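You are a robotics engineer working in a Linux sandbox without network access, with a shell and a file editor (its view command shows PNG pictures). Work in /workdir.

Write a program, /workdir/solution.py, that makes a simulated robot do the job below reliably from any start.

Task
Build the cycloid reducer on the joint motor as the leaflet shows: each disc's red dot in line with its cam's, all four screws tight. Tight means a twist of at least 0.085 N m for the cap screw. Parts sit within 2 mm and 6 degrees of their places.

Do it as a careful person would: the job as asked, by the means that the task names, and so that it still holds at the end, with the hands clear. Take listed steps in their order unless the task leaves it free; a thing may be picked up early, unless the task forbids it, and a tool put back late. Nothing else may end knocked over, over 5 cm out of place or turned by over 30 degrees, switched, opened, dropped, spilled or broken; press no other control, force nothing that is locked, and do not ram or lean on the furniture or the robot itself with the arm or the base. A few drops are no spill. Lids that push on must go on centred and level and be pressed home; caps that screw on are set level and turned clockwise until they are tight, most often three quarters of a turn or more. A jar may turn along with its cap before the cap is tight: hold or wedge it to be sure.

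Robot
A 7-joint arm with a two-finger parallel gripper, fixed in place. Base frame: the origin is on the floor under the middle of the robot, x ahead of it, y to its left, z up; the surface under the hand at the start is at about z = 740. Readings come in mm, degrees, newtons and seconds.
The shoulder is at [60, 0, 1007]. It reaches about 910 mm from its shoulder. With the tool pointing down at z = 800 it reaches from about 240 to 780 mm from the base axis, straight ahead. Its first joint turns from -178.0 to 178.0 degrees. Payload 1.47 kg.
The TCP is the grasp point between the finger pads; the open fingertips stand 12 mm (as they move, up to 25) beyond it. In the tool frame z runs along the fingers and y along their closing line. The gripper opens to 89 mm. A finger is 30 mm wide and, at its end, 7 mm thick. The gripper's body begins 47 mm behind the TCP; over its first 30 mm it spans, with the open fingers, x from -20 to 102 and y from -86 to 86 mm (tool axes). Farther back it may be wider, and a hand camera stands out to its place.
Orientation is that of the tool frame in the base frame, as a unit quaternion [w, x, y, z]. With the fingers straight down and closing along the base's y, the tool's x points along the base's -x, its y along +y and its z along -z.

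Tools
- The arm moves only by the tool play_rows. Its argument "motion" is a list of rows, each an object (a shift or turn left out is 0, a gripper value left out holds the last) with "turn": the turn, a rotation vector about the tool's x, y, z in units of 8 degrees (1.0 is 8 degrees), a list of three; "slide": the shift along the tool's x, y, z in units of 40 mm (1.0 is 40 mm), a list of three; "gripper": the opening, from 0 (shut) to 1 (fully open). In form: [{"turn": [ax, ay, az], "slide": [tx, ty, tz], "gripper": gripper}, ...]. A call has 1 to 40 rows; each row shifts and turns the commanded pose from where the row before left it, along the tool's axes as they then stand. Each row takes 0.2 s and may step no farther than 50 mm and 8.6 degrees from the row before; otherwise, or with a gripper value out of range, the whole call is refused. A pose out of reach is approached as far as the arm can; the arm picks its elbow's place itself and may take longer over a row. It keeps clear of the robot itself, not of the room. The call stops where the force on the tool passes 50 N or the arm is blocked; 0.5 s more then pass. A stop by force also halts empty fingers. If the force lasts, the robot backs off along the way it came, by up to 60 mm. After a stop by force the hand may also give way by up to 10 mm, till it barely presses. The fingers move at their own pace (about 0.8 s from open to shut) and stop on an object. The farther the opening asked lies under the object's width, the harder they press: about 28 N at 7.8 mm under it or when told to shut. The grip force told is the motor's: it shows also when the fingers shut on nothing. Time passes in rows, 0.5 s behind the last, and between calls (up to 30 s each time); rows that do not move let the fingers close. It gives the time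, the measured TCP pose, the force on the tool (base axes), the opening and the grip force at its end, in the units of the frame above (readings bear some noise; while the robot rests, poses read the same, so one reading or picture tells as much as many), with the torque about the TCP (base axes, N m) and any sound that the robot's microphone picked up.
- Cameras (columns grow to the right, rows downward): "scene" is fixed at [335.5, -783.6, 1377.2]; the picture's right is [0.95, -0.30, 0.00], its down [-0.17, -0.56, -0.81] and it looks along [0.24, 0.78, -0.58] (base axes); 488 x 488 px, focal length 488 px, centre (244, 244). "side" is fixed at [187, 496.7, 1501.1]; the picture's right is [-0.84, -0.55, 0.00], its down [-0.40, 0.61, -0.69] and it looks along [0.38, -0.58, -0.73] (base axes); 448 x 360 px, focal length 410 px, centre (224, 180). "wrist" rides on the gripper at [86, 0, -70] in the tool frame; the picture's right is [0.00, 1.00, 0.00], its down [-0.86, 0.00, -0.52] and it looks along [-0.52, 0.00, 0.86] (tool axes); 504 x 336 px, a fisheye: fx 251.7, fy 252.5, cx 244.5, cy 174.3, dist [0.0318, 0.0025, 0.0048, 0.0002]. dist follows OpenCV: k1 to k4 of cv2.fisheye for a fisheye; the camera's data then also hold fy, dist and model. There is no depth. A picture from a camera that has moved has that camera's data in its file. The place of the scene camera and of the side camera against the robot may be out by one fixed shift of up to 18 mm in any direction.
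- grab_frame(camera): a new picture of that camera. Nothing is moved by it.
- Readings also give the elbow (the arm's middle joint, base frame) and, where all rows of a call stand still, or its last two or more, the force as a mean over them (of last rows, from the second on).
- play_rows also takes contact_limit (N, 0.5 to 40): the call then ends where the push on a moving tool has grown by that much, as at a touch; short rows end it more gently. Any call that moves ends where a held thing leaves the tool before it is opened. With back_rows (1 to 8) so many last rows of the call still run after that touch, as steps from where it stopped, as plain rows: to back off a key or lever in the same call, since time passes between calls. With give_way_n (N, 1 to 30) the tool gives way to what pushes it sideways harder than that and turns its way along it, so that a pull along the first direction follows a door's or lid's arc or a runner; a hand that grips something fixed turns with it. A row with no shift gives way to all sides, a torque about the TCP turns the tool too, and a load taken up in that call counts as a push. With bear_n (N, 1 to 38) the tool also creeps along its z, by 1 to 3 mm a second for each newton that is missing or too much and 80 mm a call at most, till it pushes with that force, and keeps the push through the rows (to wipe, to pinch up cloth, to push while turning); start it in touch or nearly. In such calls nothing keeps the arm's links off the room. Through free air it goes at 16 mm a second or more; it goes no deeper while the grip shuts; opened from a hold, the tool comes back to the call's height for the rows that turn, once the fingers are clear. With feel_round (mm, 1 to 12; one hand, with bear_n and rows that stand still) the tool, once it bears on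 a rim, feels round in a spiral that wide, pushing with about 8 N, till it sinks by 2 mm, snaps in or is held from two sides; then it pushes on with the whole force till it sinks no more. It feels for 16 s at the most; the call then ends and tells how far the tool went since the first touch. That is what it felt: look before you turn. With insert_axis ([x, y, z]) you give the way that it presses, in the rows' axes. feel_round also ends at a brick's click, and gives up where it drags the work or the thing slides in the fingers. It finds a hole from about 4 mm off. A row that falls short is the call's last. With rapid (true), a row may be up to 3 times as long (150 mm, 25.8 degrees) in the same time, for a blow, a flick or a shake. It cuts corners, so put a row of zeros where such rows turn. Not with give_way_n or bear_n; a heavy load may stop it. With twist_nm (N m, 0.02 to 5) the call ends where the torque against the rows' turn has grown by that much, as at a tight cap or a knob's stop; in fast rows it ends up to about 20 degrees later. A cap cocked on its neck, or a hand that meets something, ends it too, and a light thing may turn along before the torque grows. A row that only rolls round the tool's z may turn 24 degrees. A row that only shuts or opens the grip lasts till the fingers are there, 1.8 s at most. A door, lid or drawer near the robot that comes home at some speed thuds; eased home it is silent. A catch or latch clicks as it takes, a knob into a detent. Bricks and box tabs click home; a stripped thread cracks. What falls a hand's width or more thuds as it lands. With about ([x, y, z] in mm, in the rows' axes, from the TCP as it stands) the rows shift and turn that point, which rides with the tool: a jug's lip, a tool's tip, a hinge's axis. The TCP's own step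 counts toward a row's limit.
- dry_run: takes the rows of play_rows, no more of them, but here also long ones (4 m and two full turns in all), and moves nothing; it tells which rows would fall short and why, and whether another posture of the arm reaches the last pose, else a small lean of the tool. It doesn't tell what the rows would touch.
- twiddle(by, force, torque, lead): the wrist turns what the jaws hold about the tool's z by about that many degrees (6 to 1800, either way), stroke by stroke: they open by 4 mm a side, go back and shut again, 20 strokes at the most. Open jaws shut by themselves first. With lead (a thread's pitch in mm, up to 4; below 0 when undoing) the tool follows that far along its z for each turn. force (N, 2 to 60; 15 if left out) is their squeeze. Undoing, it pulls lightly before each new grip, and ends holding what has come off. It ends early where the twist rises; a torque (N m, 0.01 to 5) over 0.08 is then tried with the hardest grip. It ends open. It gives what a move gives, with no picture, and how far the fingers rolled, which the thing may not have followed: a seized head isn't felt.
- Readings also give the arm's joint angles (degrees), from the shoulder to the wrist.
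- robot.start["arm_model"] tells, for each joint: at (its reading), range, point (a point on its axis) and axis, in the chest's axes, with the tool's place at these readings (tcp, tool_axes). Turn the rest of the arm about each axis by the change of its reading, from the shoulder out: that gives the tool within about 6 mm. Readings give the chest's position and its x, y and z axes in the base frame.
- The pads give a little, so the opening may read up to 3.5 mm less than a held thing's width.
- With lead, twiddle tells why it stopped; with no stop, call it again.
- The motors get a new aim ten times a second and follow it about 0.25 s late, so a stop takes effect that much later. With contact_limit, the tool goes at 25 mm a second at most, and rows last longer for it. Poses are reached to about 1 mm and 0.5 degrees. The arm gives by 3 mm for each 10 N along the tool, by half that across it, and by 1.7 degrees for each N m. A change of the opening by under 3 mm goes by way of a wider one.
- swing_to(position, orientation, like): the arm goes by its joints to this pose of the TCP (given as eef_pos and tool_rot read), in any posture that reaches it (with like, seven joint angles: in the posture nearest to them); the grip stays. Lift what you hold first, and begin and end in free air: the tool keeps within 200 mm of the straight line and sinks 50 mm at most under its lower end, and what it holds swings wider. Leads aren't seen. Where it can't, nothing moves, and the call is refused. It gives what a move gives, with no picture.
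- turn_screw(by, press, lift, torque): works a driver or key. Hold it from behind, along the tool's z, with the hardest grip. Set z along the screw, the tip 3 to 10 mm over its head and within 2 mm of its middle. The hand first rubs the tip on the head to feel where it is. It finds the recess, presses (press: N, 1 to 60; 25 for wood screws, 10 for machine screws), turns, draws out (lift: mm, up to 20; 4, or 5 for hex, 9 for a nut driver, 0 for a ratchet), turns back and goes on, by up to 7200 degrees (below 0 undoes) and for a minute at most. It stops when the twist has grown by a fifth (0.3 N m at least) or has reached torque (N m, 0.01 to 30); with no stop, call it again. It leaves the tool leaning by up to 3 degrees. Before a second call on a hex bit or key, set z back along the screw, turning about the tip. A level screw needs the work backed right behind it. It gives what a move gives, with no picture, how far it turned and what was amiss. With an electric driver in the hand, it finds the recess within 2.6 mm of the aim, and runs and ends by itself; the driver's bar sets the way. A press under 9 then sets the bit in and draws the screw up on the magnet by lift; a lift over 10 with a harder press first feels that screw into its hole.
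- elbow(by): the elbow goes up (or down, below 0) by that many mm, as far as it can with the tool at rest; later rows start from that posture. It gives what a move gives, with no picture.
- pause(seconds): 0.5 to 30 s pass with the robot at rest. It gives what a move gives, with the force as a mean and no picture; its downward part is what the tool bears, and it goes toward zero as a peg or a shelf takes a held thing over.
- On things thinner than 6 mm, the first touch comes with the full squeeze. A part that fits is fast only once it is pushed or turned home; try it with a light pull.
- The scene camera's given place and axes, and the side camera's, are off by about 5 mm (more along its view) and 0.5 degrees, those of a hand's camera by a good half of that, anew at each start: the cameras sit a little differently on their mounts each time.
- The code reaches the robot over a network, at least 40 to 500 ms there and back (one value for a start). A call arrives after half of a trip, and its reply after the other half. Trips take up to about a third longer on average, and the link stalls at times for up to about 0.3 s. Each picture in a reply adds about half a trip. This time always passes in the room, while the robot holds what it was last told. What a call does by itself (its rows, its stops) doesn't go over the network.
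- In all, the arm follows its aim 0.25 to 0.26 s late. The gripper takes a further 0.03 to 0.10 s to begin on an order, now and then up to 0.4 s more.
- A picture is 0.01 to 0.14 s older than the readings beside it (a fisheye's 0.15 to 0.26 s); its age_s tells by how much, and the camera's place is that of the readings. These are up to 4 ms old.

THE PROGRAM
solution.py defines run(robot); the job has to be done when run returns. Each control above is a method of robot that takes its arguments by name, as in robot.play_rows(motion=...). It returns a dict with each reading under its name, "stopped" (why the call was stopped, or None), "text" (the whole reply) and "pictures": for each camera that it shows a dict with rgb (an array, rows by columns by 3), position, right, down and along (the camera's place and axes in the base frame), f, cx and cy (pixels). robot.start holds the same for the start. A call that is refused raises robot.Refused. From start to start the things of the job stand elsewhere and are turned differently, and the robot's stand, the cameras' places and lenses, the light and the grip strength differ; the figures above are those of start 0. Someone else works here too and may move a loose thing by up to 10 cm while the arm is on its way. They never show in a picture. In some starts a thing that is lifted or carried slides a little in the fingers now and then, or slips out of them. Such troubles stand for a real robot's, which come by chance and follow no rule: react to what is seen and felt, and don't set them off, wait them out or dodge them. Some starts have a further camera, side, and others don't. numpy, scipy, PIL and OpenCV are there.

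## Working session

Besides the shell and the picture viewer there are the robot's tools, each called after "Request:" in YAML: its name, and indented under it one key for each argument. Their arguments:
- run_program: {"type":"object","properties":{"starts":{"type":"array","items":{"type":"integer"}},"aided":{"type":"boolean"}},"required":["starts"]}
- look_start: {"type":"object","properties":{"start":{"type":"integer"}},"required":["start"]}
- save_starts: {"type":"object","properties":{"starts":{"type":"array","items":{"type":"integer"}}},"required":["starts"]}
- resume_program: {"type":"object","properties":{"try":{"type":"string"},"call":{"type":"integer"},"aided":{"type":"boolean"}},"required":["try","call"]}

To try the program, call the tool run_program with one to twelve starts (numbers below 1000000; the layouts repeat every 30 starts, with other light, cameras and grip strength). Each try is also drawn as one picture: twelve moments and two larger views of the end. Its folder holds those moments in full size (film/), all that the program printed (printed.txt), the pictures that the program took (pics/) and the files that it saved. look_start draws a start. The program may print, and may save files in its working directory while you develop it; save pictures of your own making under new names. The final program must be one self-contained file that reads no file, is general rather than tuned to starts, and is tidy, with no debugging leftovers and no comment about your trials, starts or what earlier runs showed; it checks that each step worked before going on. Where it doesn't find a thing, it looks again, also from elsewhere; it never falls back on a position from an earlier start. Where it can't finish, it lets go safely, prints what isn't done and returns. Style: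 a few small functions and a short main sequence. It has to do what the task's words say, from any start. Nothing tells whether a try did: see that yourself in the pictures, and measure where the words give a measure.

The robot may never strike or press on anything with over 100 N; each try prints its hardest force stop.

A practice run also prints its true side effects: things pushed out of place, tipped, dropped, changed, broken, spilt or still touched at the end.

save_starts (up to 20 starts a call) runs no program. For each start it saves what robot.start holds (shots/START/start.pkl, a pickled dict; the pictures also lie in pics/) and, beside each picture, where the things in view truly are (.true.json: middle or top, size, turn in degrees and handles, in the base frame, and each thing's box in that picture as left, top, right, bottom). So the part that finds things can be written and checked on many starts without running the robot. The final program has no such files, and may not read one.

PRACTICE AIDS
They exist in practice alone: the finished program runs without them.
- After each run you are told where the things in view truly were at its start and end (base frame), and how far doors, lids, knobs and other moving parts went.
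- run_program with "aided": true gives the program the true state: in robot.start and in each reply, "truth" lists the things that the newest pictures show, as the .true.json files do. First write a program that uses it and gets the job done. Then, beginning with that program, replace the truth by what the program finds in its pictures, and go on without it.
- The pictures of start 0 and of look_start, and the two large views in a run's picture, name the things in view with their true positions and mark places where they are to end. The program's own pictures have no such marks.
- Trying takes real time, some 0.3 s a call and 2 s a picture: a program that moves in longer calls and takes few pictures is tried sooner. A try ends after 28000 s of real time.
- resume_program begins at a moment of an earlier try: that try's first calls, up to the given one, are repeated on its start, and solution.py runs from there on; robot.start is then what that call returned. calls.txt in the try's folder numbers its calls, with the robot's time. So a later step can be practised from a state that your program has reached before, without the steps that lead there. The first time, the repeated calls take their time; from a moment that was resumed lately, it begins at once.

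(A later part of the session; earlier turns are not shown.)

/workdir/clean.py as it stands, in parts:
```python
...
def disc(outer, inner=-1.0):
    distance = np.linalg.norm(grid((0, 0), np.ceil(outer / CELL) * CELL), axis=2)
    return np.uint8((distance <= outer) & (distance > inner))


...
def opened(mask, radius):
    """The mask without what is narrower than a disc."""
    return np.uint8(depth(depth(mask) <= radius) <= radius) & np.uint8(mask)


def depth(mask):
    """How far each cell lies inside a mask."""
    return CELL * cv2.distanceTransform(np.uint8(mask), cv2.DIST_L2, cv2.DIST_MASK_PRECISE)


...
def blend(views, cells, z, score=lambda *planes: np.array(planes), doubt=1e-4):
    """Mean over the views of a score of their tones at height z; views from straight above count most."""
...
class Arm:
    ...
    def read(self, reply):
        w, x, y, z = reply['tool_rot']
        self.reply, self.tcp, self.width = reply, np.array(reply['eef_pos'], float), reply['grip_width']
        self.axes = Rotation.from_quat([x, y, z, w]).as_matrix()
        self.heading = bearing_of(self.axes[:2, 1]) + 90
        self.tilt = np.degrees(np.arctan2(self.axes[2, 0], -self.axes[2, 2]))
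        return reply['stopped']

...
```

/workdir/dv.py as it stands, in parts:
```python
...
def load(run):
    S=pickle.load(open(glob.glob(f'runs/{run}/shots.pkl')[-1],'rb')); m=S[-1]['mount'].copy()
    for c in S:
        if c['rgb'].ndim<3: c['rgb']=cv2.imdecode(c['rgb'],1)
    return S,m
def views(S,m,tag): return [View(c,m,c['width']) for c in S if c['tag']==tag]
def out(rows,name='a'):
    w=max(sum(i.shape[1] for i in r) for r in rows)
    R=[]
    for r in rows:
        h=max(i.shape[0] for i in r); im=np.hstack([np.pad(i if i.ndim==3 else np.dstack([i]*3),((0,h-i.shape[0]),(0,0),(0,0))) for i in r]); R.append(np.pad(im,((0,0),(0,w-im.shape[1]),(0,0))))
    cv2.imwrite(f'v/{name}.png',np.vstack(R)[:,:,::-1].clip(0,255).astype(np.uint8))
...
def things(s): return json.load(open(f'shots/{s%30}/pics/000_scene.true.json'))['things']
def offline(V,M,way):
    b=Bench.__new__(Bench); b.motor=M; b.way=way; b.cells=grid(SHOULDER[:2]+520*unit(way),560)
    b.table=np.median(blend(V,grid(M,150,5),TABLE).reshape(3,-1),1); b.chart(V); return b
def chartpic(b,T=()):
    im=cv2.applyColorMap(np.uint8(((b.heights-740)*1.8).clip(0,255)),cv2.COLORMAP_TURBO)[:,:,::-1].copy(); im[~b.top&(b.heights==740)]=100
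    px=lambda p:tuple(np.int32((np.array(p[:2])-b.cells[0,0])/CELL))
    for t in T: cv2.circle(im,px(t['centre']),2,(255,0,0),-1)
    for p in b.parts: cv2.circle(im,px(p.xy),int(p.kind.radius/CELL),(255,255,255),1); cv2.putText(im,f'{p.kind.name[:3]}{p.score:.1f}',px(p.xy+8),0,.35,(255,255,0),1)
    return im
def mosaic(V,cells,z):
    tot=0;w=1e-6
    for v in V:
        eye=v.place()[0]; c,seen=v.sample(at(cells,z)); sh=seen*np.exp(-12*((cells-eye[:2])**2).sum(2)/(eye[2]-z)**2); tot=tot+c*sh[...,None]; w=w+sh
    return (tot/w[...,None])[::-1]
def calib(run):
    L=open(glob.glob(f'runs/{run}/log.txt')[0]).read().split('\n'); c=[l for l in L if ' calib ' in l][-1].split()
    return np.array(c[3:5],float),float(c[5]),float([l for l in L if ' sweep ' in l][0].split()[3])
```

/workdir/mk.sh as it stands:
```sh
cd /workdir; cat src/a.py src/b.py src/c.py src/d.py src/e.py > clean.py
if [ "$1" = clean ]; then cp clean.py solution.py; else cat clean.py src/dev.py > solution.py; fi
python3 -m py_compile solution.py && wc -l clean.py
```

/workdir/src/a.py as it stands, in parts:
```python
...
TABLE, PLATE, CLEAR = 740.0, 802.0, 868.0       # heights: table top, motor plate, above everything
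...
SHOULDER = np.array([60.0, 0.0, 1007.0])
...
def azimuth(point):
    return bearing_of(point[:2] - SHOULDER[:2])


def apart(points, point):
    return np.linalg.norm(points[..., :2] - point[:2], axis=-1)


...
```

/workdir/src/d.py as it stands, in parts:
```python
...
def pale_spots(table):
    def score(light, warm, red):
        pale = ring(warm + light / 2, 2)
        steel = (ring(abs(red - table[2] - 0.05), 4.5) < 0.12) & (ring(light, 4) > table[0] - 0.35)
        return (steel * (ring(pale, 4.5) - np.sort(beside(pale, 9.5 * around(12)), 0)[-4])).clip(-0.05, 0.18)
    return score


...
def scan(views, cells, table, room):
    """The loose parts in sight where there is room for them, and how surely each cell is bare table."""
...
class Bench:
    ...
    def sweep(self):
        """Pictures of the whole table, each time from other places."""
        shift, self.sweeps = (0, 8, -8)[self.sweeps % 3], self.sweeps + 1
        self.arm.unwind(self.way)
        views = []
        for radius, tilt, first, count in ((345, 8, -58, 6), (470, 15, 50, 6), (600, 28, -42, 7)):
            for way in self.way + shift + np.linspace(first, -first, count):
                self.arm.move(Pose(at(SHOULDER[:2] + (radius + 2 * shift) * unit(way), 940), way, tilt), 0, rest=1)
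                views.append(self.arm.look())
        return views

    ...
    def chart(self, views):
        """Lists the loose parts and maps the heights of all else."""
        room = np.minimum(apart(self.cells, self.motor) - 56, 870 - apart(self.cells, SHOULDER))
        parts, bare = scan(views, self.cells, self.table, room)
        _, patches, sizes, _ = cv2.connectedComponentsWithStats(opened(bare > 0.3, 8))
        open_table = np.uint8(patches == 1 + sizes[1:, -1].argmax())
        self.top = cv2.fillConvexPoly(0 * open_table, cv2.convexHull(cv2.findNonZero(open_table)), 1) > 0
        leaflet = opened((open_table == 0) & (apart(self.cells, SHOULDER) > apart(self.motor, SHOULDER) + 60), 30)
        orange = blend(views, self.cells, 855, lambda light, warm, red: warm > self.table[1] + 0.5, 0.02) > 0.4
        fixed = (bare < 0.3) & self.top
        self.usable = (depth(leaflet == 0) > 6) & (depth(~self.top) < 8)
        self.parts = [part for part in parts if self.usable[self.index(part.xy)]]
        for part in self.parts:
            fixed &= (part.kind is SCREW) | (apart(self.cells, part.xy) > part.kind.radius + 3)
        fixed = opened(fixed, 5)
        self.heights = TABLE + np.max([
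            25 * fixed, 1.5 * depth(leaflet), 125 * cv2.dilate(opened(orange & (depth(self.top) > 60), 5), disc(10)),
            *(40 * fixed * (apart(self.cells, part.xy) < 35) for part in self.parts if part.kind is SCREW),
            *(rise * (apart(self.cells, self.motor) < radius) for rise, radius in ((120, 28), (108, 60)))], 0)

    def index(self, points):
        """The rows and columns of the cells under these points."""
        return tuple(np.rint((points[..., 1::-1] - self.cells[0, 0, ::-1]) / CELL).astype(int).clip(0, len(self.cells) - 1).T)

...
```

```bash
cd /workdir && sh mk.sh && cat dv.py t15.py t14.py; ls runs | tail -15
```

```text
887 clean.py
import pickle,time,glob,sys,json
exec(''.join(open(f'/workdir/src/{n}.py').read() for n in 'abcde'))
np.set_printoptions(precision=2,suppress=True,linewidth=170)
def load(run):
    S=pickle.load(open(glob.glob(f'runs/{run}/shots.pkl')[-1],'rb')); m=S[-1]['mount'].copy()
    for c in S:
        if c['rgb'].ndim<3: c['rgb']=cv2.imdecode(c['rgb'],1)
    return S,m
def views(S,m,tag): return [View(c,m,c['width']) for c in S if c['tag']==tag]
def out(rows,name='a'):
    w=max(sum(i.shape[1] for i in r) for r in rows)
    R=[]
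    for r in rows:
        h=max(i.shape[0] for i in r); im=np.hstack([np.pad(i if i.ndim==3 else np.dstack([i]*3),((0,h-i.shape[0]),(0,0),(0,0))) for i in r]); R.append(np.pad(im,((0,0),(0,w-im.shape[1]),(0,0))))
    cv2.imwrite(f'v/{name}.png',np.vstack(R)[:,:,::-1].clip(0,255).astype(np.uint8))
def plan(v,c,z,half,res): return np.ascontiguousarray(v.sample(at(grid(c,half,res),z))[0])
def motor(run):
    l=[x for x in open(glob.glob(f'runs/{run}/log.txt')[-1]) if x.startswith('calib')][0].replace('[',' ').replace(']',' ').split()
    return np.array(l[1:3],float),float(l[3])
NAMES={'brass cam':BRASS,'black cam':BLACK,'cycloid disc':DISC,'reducer cover':COVER,'ball bearing':BEARING,'output flange':FLANGE,'cap screw':SCREW,'steel roller':ROLLER}
def things(s): return json.load(open(f'shots/{s%30}/pics/000_scene.true.json'))['things']
def offline(V,M,way):
    b=Bench.__new__(Bench); b.motor=M; b.way=way; b.cells=grid(SHOULDER[:2]+520*unit(way),560)
    b.table=np.median(blend(V,grid(M,150,5),TABLE).reshape(3,-1),1); b.chart(V); return b
def chartpic(b,T=()):
    im=cv2.applyColorMap(np.uint8(((b.heights-740)*1.8).clip(0,255)),cv2.COLORMAP_TURBO)[:,:,::-1].copy(); im[~b.top&(b.heights==740)]=100
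    px=lambda p:tuple(np.int32((np.array(p[:2])-b.cells[0,0])/CELL))
    for t in T: cv2.circle(im,px(t['centre']),2,(255,0,0),-1)
    for p in b.parts: cv2.circle(im,px(p.xy),int(p.kind.radius/CELL),(255,255,255),1); cv2.putText(im,f'{p.kind.name[:3]}{p.score:.1f}',px(p.xy+8),0,.35,(255,255,0),1)
    return im
def mosaic(V,cells,z):
    tot=0;w=1e-6
    for v in V:
        eye=v.place()[0]; c,seen=v.sample(at(cells,z)); sh=seen*np.exp(-12*((cells-eye[:2])**2).sum(2)/(eye[2]-z)**2); tot=tot+c*sh[...,None]; w=w+sh
    return (tot/w[...,None])[::-1]
def calib(run):
    L=open(glob.glob(f'runs/{run}/log.txt')[0]).read().split('\n'); c=[l for l in L if ' calib ' in l][-1].split()
    return np.array(c[3:5],float),float(c[5]),float([l for l in L if ' sweep ' in l][0].split()[3])
from dv import *
for run in sys.argv[1:]:
    S,m=load(run); M,turn,way=calib(run); n=18 if run<'020' else 19; V=views(S,m,'sweep')[:n]; b=offline(V,M,way)
    T={}
    for c in S[:n]:
        for t in c['truth']: T[(t['name'],*np.round(np.array(t['centre'][:2])/8))]=t
    T=list(T.values())
    miss=[(t['name'],t['centre']) for t in T if t['name'] in NAMES and not any(apart(p.xy,np.array(t['centre']))<6 for p in b.parts)]
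    false=[(p.kind.name,p.xy.round().tolist(),round(float(p.score),1)) for p in b.parts if p.kind is not SCREW and not any(apart(p.xy,np.array(t['centre']))<6 for t in T)]
    print(run,'miss',miss,'false',false,'screws',sum(p.kind is SCREW for p in b.parts),'key',(b.heights==TABLE+125).sum())
from dv import *
R=[]
for run in sys.argv[1:]:
    S,m=load(run); L=open(glob.glob(f'runs/{run}/log.txt')[0]).read().split('\n'); c=[l for l in L if ' calib ' in l][-1].split(); M=np.array(c[3:5],float); way=float([l for l in L if ' sweep ' in l][0].split()[3])
    b=offline(views(S,m,'sweep')[:18],M,way); R.append(cv2.resize(chartpic(b),None,fx=.7,fy=.7,interpolation=cv2.INTER_AREA))
out([R[:3],R[3:]])
016_start72
017_start60
018_start72
019_start100
019_start105
019_start113
019_start91
019_start92
019_start93
019_start94
019_start95
019_start96
019_start97
019_start98
019_start99
```

```bash
cd /workdir && cat > t16.py <<'E'
from dv import *
run='019_start99'
S,m=load(run); M,turn,way=calib(run); V=views(S,m,'sweep')[:18]; b=offline(V,M,way)
room = np.minimum(apart(b.cells, b.motor) - 56, 870 - apart(b.cells, SHOULDER))
parts,bare=scan(V,b.cells,b.table,room)
p=np.array([256,207.])
print([(q.kind.name,q.xy,q.score) for q in parts if apart(q.xy,p)<40], b.usable[b.index(p)], b.top[b.index(p)], azimuth(p)-way, apart(p,SHOULDER))
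T=things(99)
print([t for t in T if 'roller' in t['name']][:8])
out([[mosaic(V,b.cells,TABLE+10),chartpic(b,T)[::-1]]])
E
python3 t16.py; grep -n -i "slip\|chart" runs/019_start99/log.txt | cut -c1-400
```

```text
[] True True -9.436483561405169 285.07016680108774
[{'name': 'steel roller', 'centre': [119.0, 750.0, 762.0], 'size': [12.0, 12.0, 44.0], 'yaw': 132.0, 'tilt': 0, 'foot_top_z': [740.0, 784.0], 'box': [107, 378, 118, 401]}, {'name': 'steel roller', 'centre': [275.0, 479.0, 762.0], 'size': [12.0, 12.0, 44.0], 'yaw': 14.0, 'tilt': 0, 'foot_top_z': [740.0, 784.0], 'box': [209, 262, 216, 282]}, {'name': 'steel roller', 'centre': [261.0, 301.0, 762.0], 'size': [12.0, 12.0, 44.0], 'yaw': -104.0, 'tilt': 0, 'foot_top_z': [740.0, 784.0], 'box': [291, 234, 298, 254]}, {'name': 'steel roller', 'centre': [303.0, 277.0, 762.0], 'size': [12.0, 12.0, 44.0], 'yaw': -53.0, 'tilt': 0, 'foot_top_z': [740.0, 784.0], 'box': [289, 219, 296, 239]}, {'name': 'steel roller', 'centre': [235.0, 405.0, 762.0], 'size': [12.0, 12.0, 44.0], 'yaw': -22.0, 'tilt': 0, 'foot_top_z': [740.0, 784.0], 'box': [254, 260, 261, 280]}, {'name': 'steel roller', 'centre': [208.0, 365.0, 762.0], 'size': [12.0, 12.0, 44.0], 'yaw': -47.0, 'tilt': 0, 'foot_top_z': [740.0, 784.0], 'box': [279, 261, 286, 281]}, {'name': 'steel roller', 'centre': [256.0, 207.0, 762.0], 'size': [12.0, 12.0, 44.0], 'yaw': -60.0, 'tilt': 0, 'foot_top_z': [740.0, 784.0], 'box': [330, 220, 338, 240]}, {'name': 'steel roller', 'centre': [243.0, 570.0, 762.0], 'size': [12.0, 12.0, 44.0], 'yaw': 155.0, 'tilt': 0, 'foot_top_z': [740.0, 784.0], 'box': [174, 290, 182, 310]}]
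4:  68.9 #54 chart cov[496 254]2.3 fla[400 180]1.5 bea[313 591]2.6 bra[497 425]3.0 bla[328 219]1.7 dis[115 608]2.1 dis[-10 560]2.0 lyi[485 521]1.3 rol[242 569]1.8 rol[209 363]1.8 rol[275 477]1.8 rol[302 276]1.8 rol[263 300]1.8 rol[118 747]1.8 rol[235 405]1.8 scr[472 158]1.6 scr[440 125]1.6 scr[503 125]1.5 scr[472 95]1.5
78: 366.4 #252 SLIP roller [209.2 365.6 925.6] fit
79: 366.4 #253 SLIP truth (((119.0 750.0 762.0) 132.0 0) ((275.0 479.0 762.0) 14.0 0) ((261.0 301.0 762.0) -104.0 0) ((303.0 277.0 762.0) -53.0 0) ((235.0 405.0 762.0) -22.0 0) ((195.0 341.0 6.0) 147.0 90) ((256.0 207.0 762.0) -60.0 0) ((362.0 355.0 814.0) 129.0 0))
82: 407.8 #291 chart cov[496 254]2.3 fla[398 182]1.5 bea[313 593]2.6 lyi[485 522]1.2 rol[275 480]1.8 rol[233 405]1.8 rol[302 276]1.8 rol[262 302]1.8 rol[119 747]1.8 scr[472 156]1.6 scr[503 125]1.6 scr[440 126]1.4 scr[472 95]1.3
151: 715.9 #493 chart cov[496 255]2.2 fla[398 180]1.6 bea[313 591]2.6 lyi[502 530]1.5 rol[515 500]1.1 rol[256 207]1.0 scr[472 95]1.7 scr[472 156]1.7 scr[503 125]1.6 scr[440 125]1.5
159: 793.8 #538 chart cov[496 254]2.3 fla[400 180]1.5 bea[313 593]2.6 lyi[515 534]1.4 scr[503 125]1.6 scr[442 125]1.6 scr[472 156]1.5 scr[472 95]1.5
167: 874.8 #583 chart cov[496 254]2.3 fla[398 182]1.5 bea[313 591]2.6 lyi[529 536]1.4 rol[821 219]1.1 scr[502 126]1.6 scr[472 156]1.5 scr[442 126]1.4 scr[472 95]1.3
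174: 940.2 #625 chart cov[496 255]2.2 fla[398 180]1.6 bea[313 593]2.6 lyi[526 542]1.5 rol[257 209]1.1 scr[472 95]1.7 scr[472 156]1.7 scr[503 126]1.6 scr[442 125]1.4
181:1011.5 #667 chart cov[496 254]2.3 fla[400 180]1.5 bea[313 591]2.6 lyi[529 539]1.4 scr[472 156]1.7 scr[503 126]1.6 scr[440 125]1.5 scr[472 95]1.4
```

View /workdir/v/a.png

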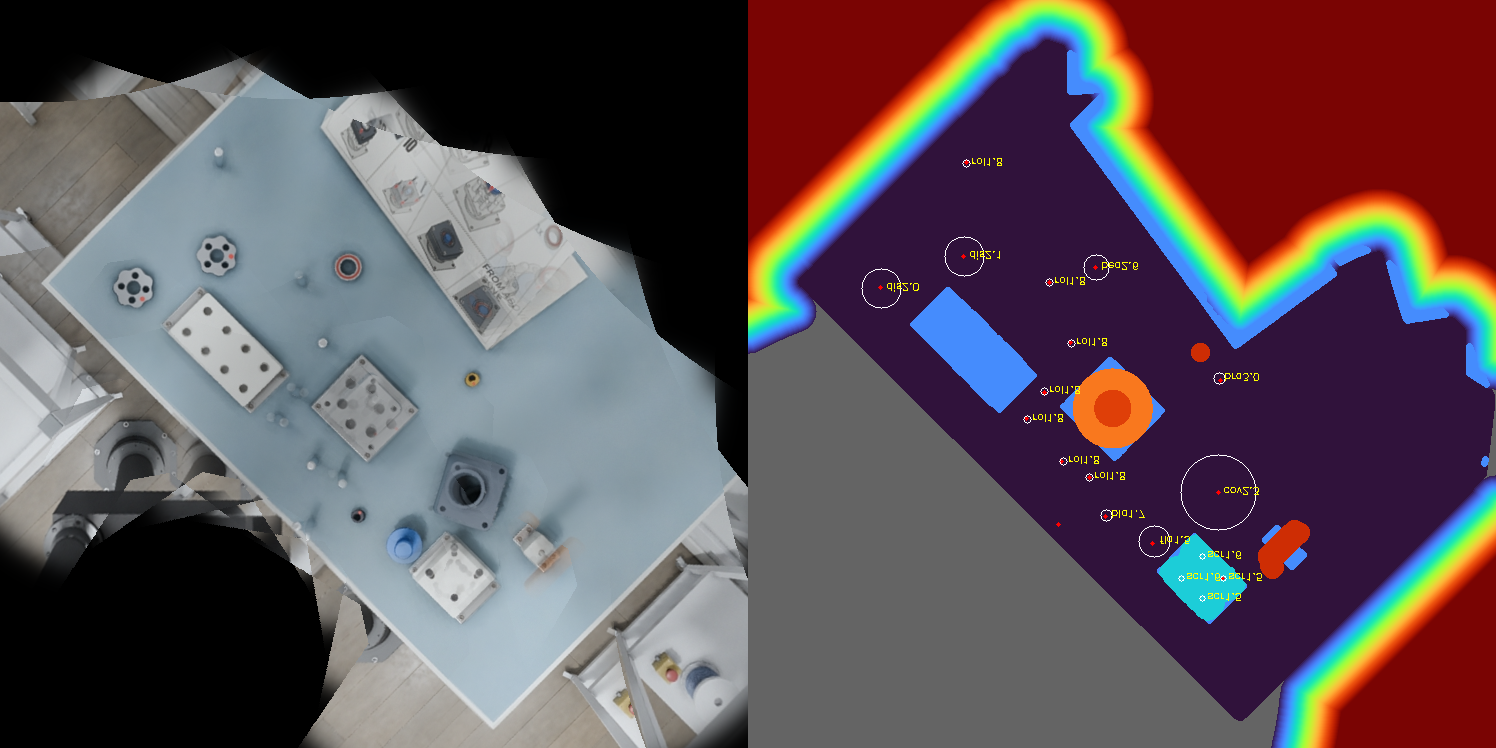

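```bash
cd /workdir && cat > t17.py <<'E'
from dv import *
for run in sys.argv[1:]:
    S,m=load(run); M,turn,way=calib(run); n=18 if run<'020' else 19; V=views(S,m,'sweep')[:n]; b=offline(V,M,way)
    T=[t for t in things(int(run.split('start')[1])) if 'roller' in t['name']]
    sc=blend(V,b.cells,TABLE+44,pale_spots(b.table),0.1)/0.095
    print(run,[(int(apart(np.array(t['centre']),SHOULDER)),round(float(sc[apart(b.cells,np.array(t['centre']))<5].max()),1)) for t in T if sc[apart(b.cells,np.array(t['centre']))<5].max()<1.5])
    orange = blend(V, b.cells, 855, lambda light, warm, red: warm > b.table[1] + 0.5, 0.02) > 0.4
    print('   orange',cv2.connectedComponentsWithStats(opened(orange & (depth(b.top) > 60), 5))[2][1:,-1])
E
python3 t17.py $(ls runs | grep 019_)
python3 - <<'E'
import json,numpy as np
for s in range(30):
    T=json.load(open(f'/workdir/shots/{s}/pics/000_scene.true.json'))['things']
    d=sorted((int(np.hypot(t['centre'][0]-60,t['centre'][1])),t['name']) for t in T if t['name'] in('steel roller','brass cam','black cam','cycloid disc','ball bearing','output flange','reducer cover'))
    print(s,d[:2],d[-1])
E
```

```text
019_start100 [(488, 0.3)]
   orange [594]
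019_start105 []
   orange [711]
019_start113 []
   orange [639  44]
019_start91 []
   orange [459]
019_start92 []
   orange [964]
019_start93 []
   orange [466  37]
019_start94 [(500, 1.3)]
   orange [543]
019_start95 [(602, 0.2)]
   orange [552]
019_start96 []
   orange [612]
019_start97 [(537, 1.0), (524, 0.5), (322, 1.2)]
   orange [676]
019_start98 []
   orange [541  49]
019_start99 [(285, 0.8)]
   orange [699  37]
0 [(371, 'steel roller'), (394, 'steel roller')] (742, 'steel roller')
1 [(317, 'cycloid disc'), (369, 'steel roller')] (715, 'black cam')
2 [(300, 'black cam'), (354, 'ball bearing')] (767, 'cycloid disc')
3 [(416, 'steel roller'), (433, 'steel roller')] (818, 'black cam')
4 [(399, 'cycloid disc'), (430, 'brass cam')] (715, 'steel roller')
5 [(424, 'steel roller'), (451, 'steel roller')] (802, 'output flange')
6 [(345, 'brass cam'), (364, 'output flange')] (762, 'steel roller')
7 [(322, 'steel roller'), (358, 'reducer cover')] (613, 'steel roller')
8 [(380, 'steel roller'), (383, 'steel roller')] (779, 'cycloid disc')
9 [(285, 'steel roller'), (344, 'black cam')] (752, 'steel roller')
10 [(453, 'steel roller'), (471, 'steel roller')] (774, 'cycloid disc')
11 [(325, 'steel roller'), (357, 'steel roller')] (718, 'cycloid disc')
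12 [(403, 'ball bearing'), (407, 'steel roller')] (752, 'black cam')
13 [(440, 'brass cam'), (440, 'steel roller')] (789, 'cycloid disc')
14 [(477, 'reducer cover'), (485, 'steel roller')] (804, 'cycloid disc')
15 [(350, 'steel roller'), (403, 'steel roller')] (728, 'black cam')
16 [(320, 'output flange'), (338, 'ball bearing')] (683, 'steel roller')
17 [(352, 'cycloid disc'), (356, 'output flange')] (693, 'steel roller')
18 [(360, 'steel roller'), (374, 'steel roller')] (661, 'cycloid disc')
19 [(422, 'ball bearing'), (467, 'cycloid disc')] (812, 'steel roller')
20 [(441, 'cycloid disc'), (475, 'reducer cover')] (800, 'black cam')
21 [(418, 'black cam'), (432, 'ball bearing')] (765, 'cycloid disc')
22 [(348, 'steel roller'), (359, 'steel roller')] (763, 'steel roller')
23 [(342, 'steel roller'), (406, 'output flange')] (786, 'brass cam')
24 [(352, 'steel roller'), (376, 'output flange')] (697, 'black cam')
25 [(358, 'steel roller'), (374, 'steel roller')] (725, 'cycloid disc')
26 [(378, 'steel roller'), (397, 'steel roller')] (757, 'cycloid disc')
27 [(289, 'steel roller'), (305, 'steel roller')] (715, 'steel roller')
28 [(419, 'output flange'), (448, 'cycloid disc')] (776, 'steel roller')
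29 [(444, 'steel roller'), (445, 'steel roller')] (763, 'ball bearing')
```

```bash
cd /workdir && python3 - <<'E'
import re
b=open('src/b.py').read(); d=open('src/d.py').read()
b=b.replace('''def depth(mask):''','''def largest(mask):
    """The largest patch of a mask."""
    _, patches, sizes, _ = cv2.connectedComponentsWithStats(mask)
    return np.uint8(patches == np.r_[0, sizes[1:, -1]].argmax()) & mask


def depth(mask):''')
d=d.replace('''        _, patches, sizes, _ = cv2.connectedComponentsWithStats(opened(bare > 0.3, 8))
        open_table = np.uint8(patches == 1 + sizes[1:, -1].argmax())
''','''        open_table = largest(opened(bare > 0.3, 8))
''')
d=d.replace('''125 * cv2.dilate(opened(orange & (depth(self.top) > 60), 5), disc(10)),''','''125 * cv2.dilate(key, disc(10)),''')
d=d.replace('''        fixed = (bare < 0.3) & self.top
''','''        key = largest(opened(orange & (depth(self.top) > 60), 5))
        fixed = (bare < 0.3) & self.top
''')
d=d.replace("(0, 8, -8)[self.sweeps % 3]","(0, -8, 8)[self.sweeps % 3]").replace("((345, 8, -58, 6), (470, 15, 50, 6), (600, 28, -42, 7))","((305, 8, -58, 6), (455, 15, 50, 6), (600, 28, -42, 7))").replace("(radius + 2 * shift)","(radius + 3 * shift)")
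open('src/b.py','w').write(b); open('src/d.py','w').write(d)
E
sh mk.sh; python3 t15.py 019_start99 019_start93; python3 -m pyflakes clean.py 2>/dev/null
```

```text
893 clean.py
019_start99 miss [('steel roller', [256.0, 207.0, 762.0])] false [] screws 4 key 1649
019_start93 miss [] false [] screws 4 key 1256
```

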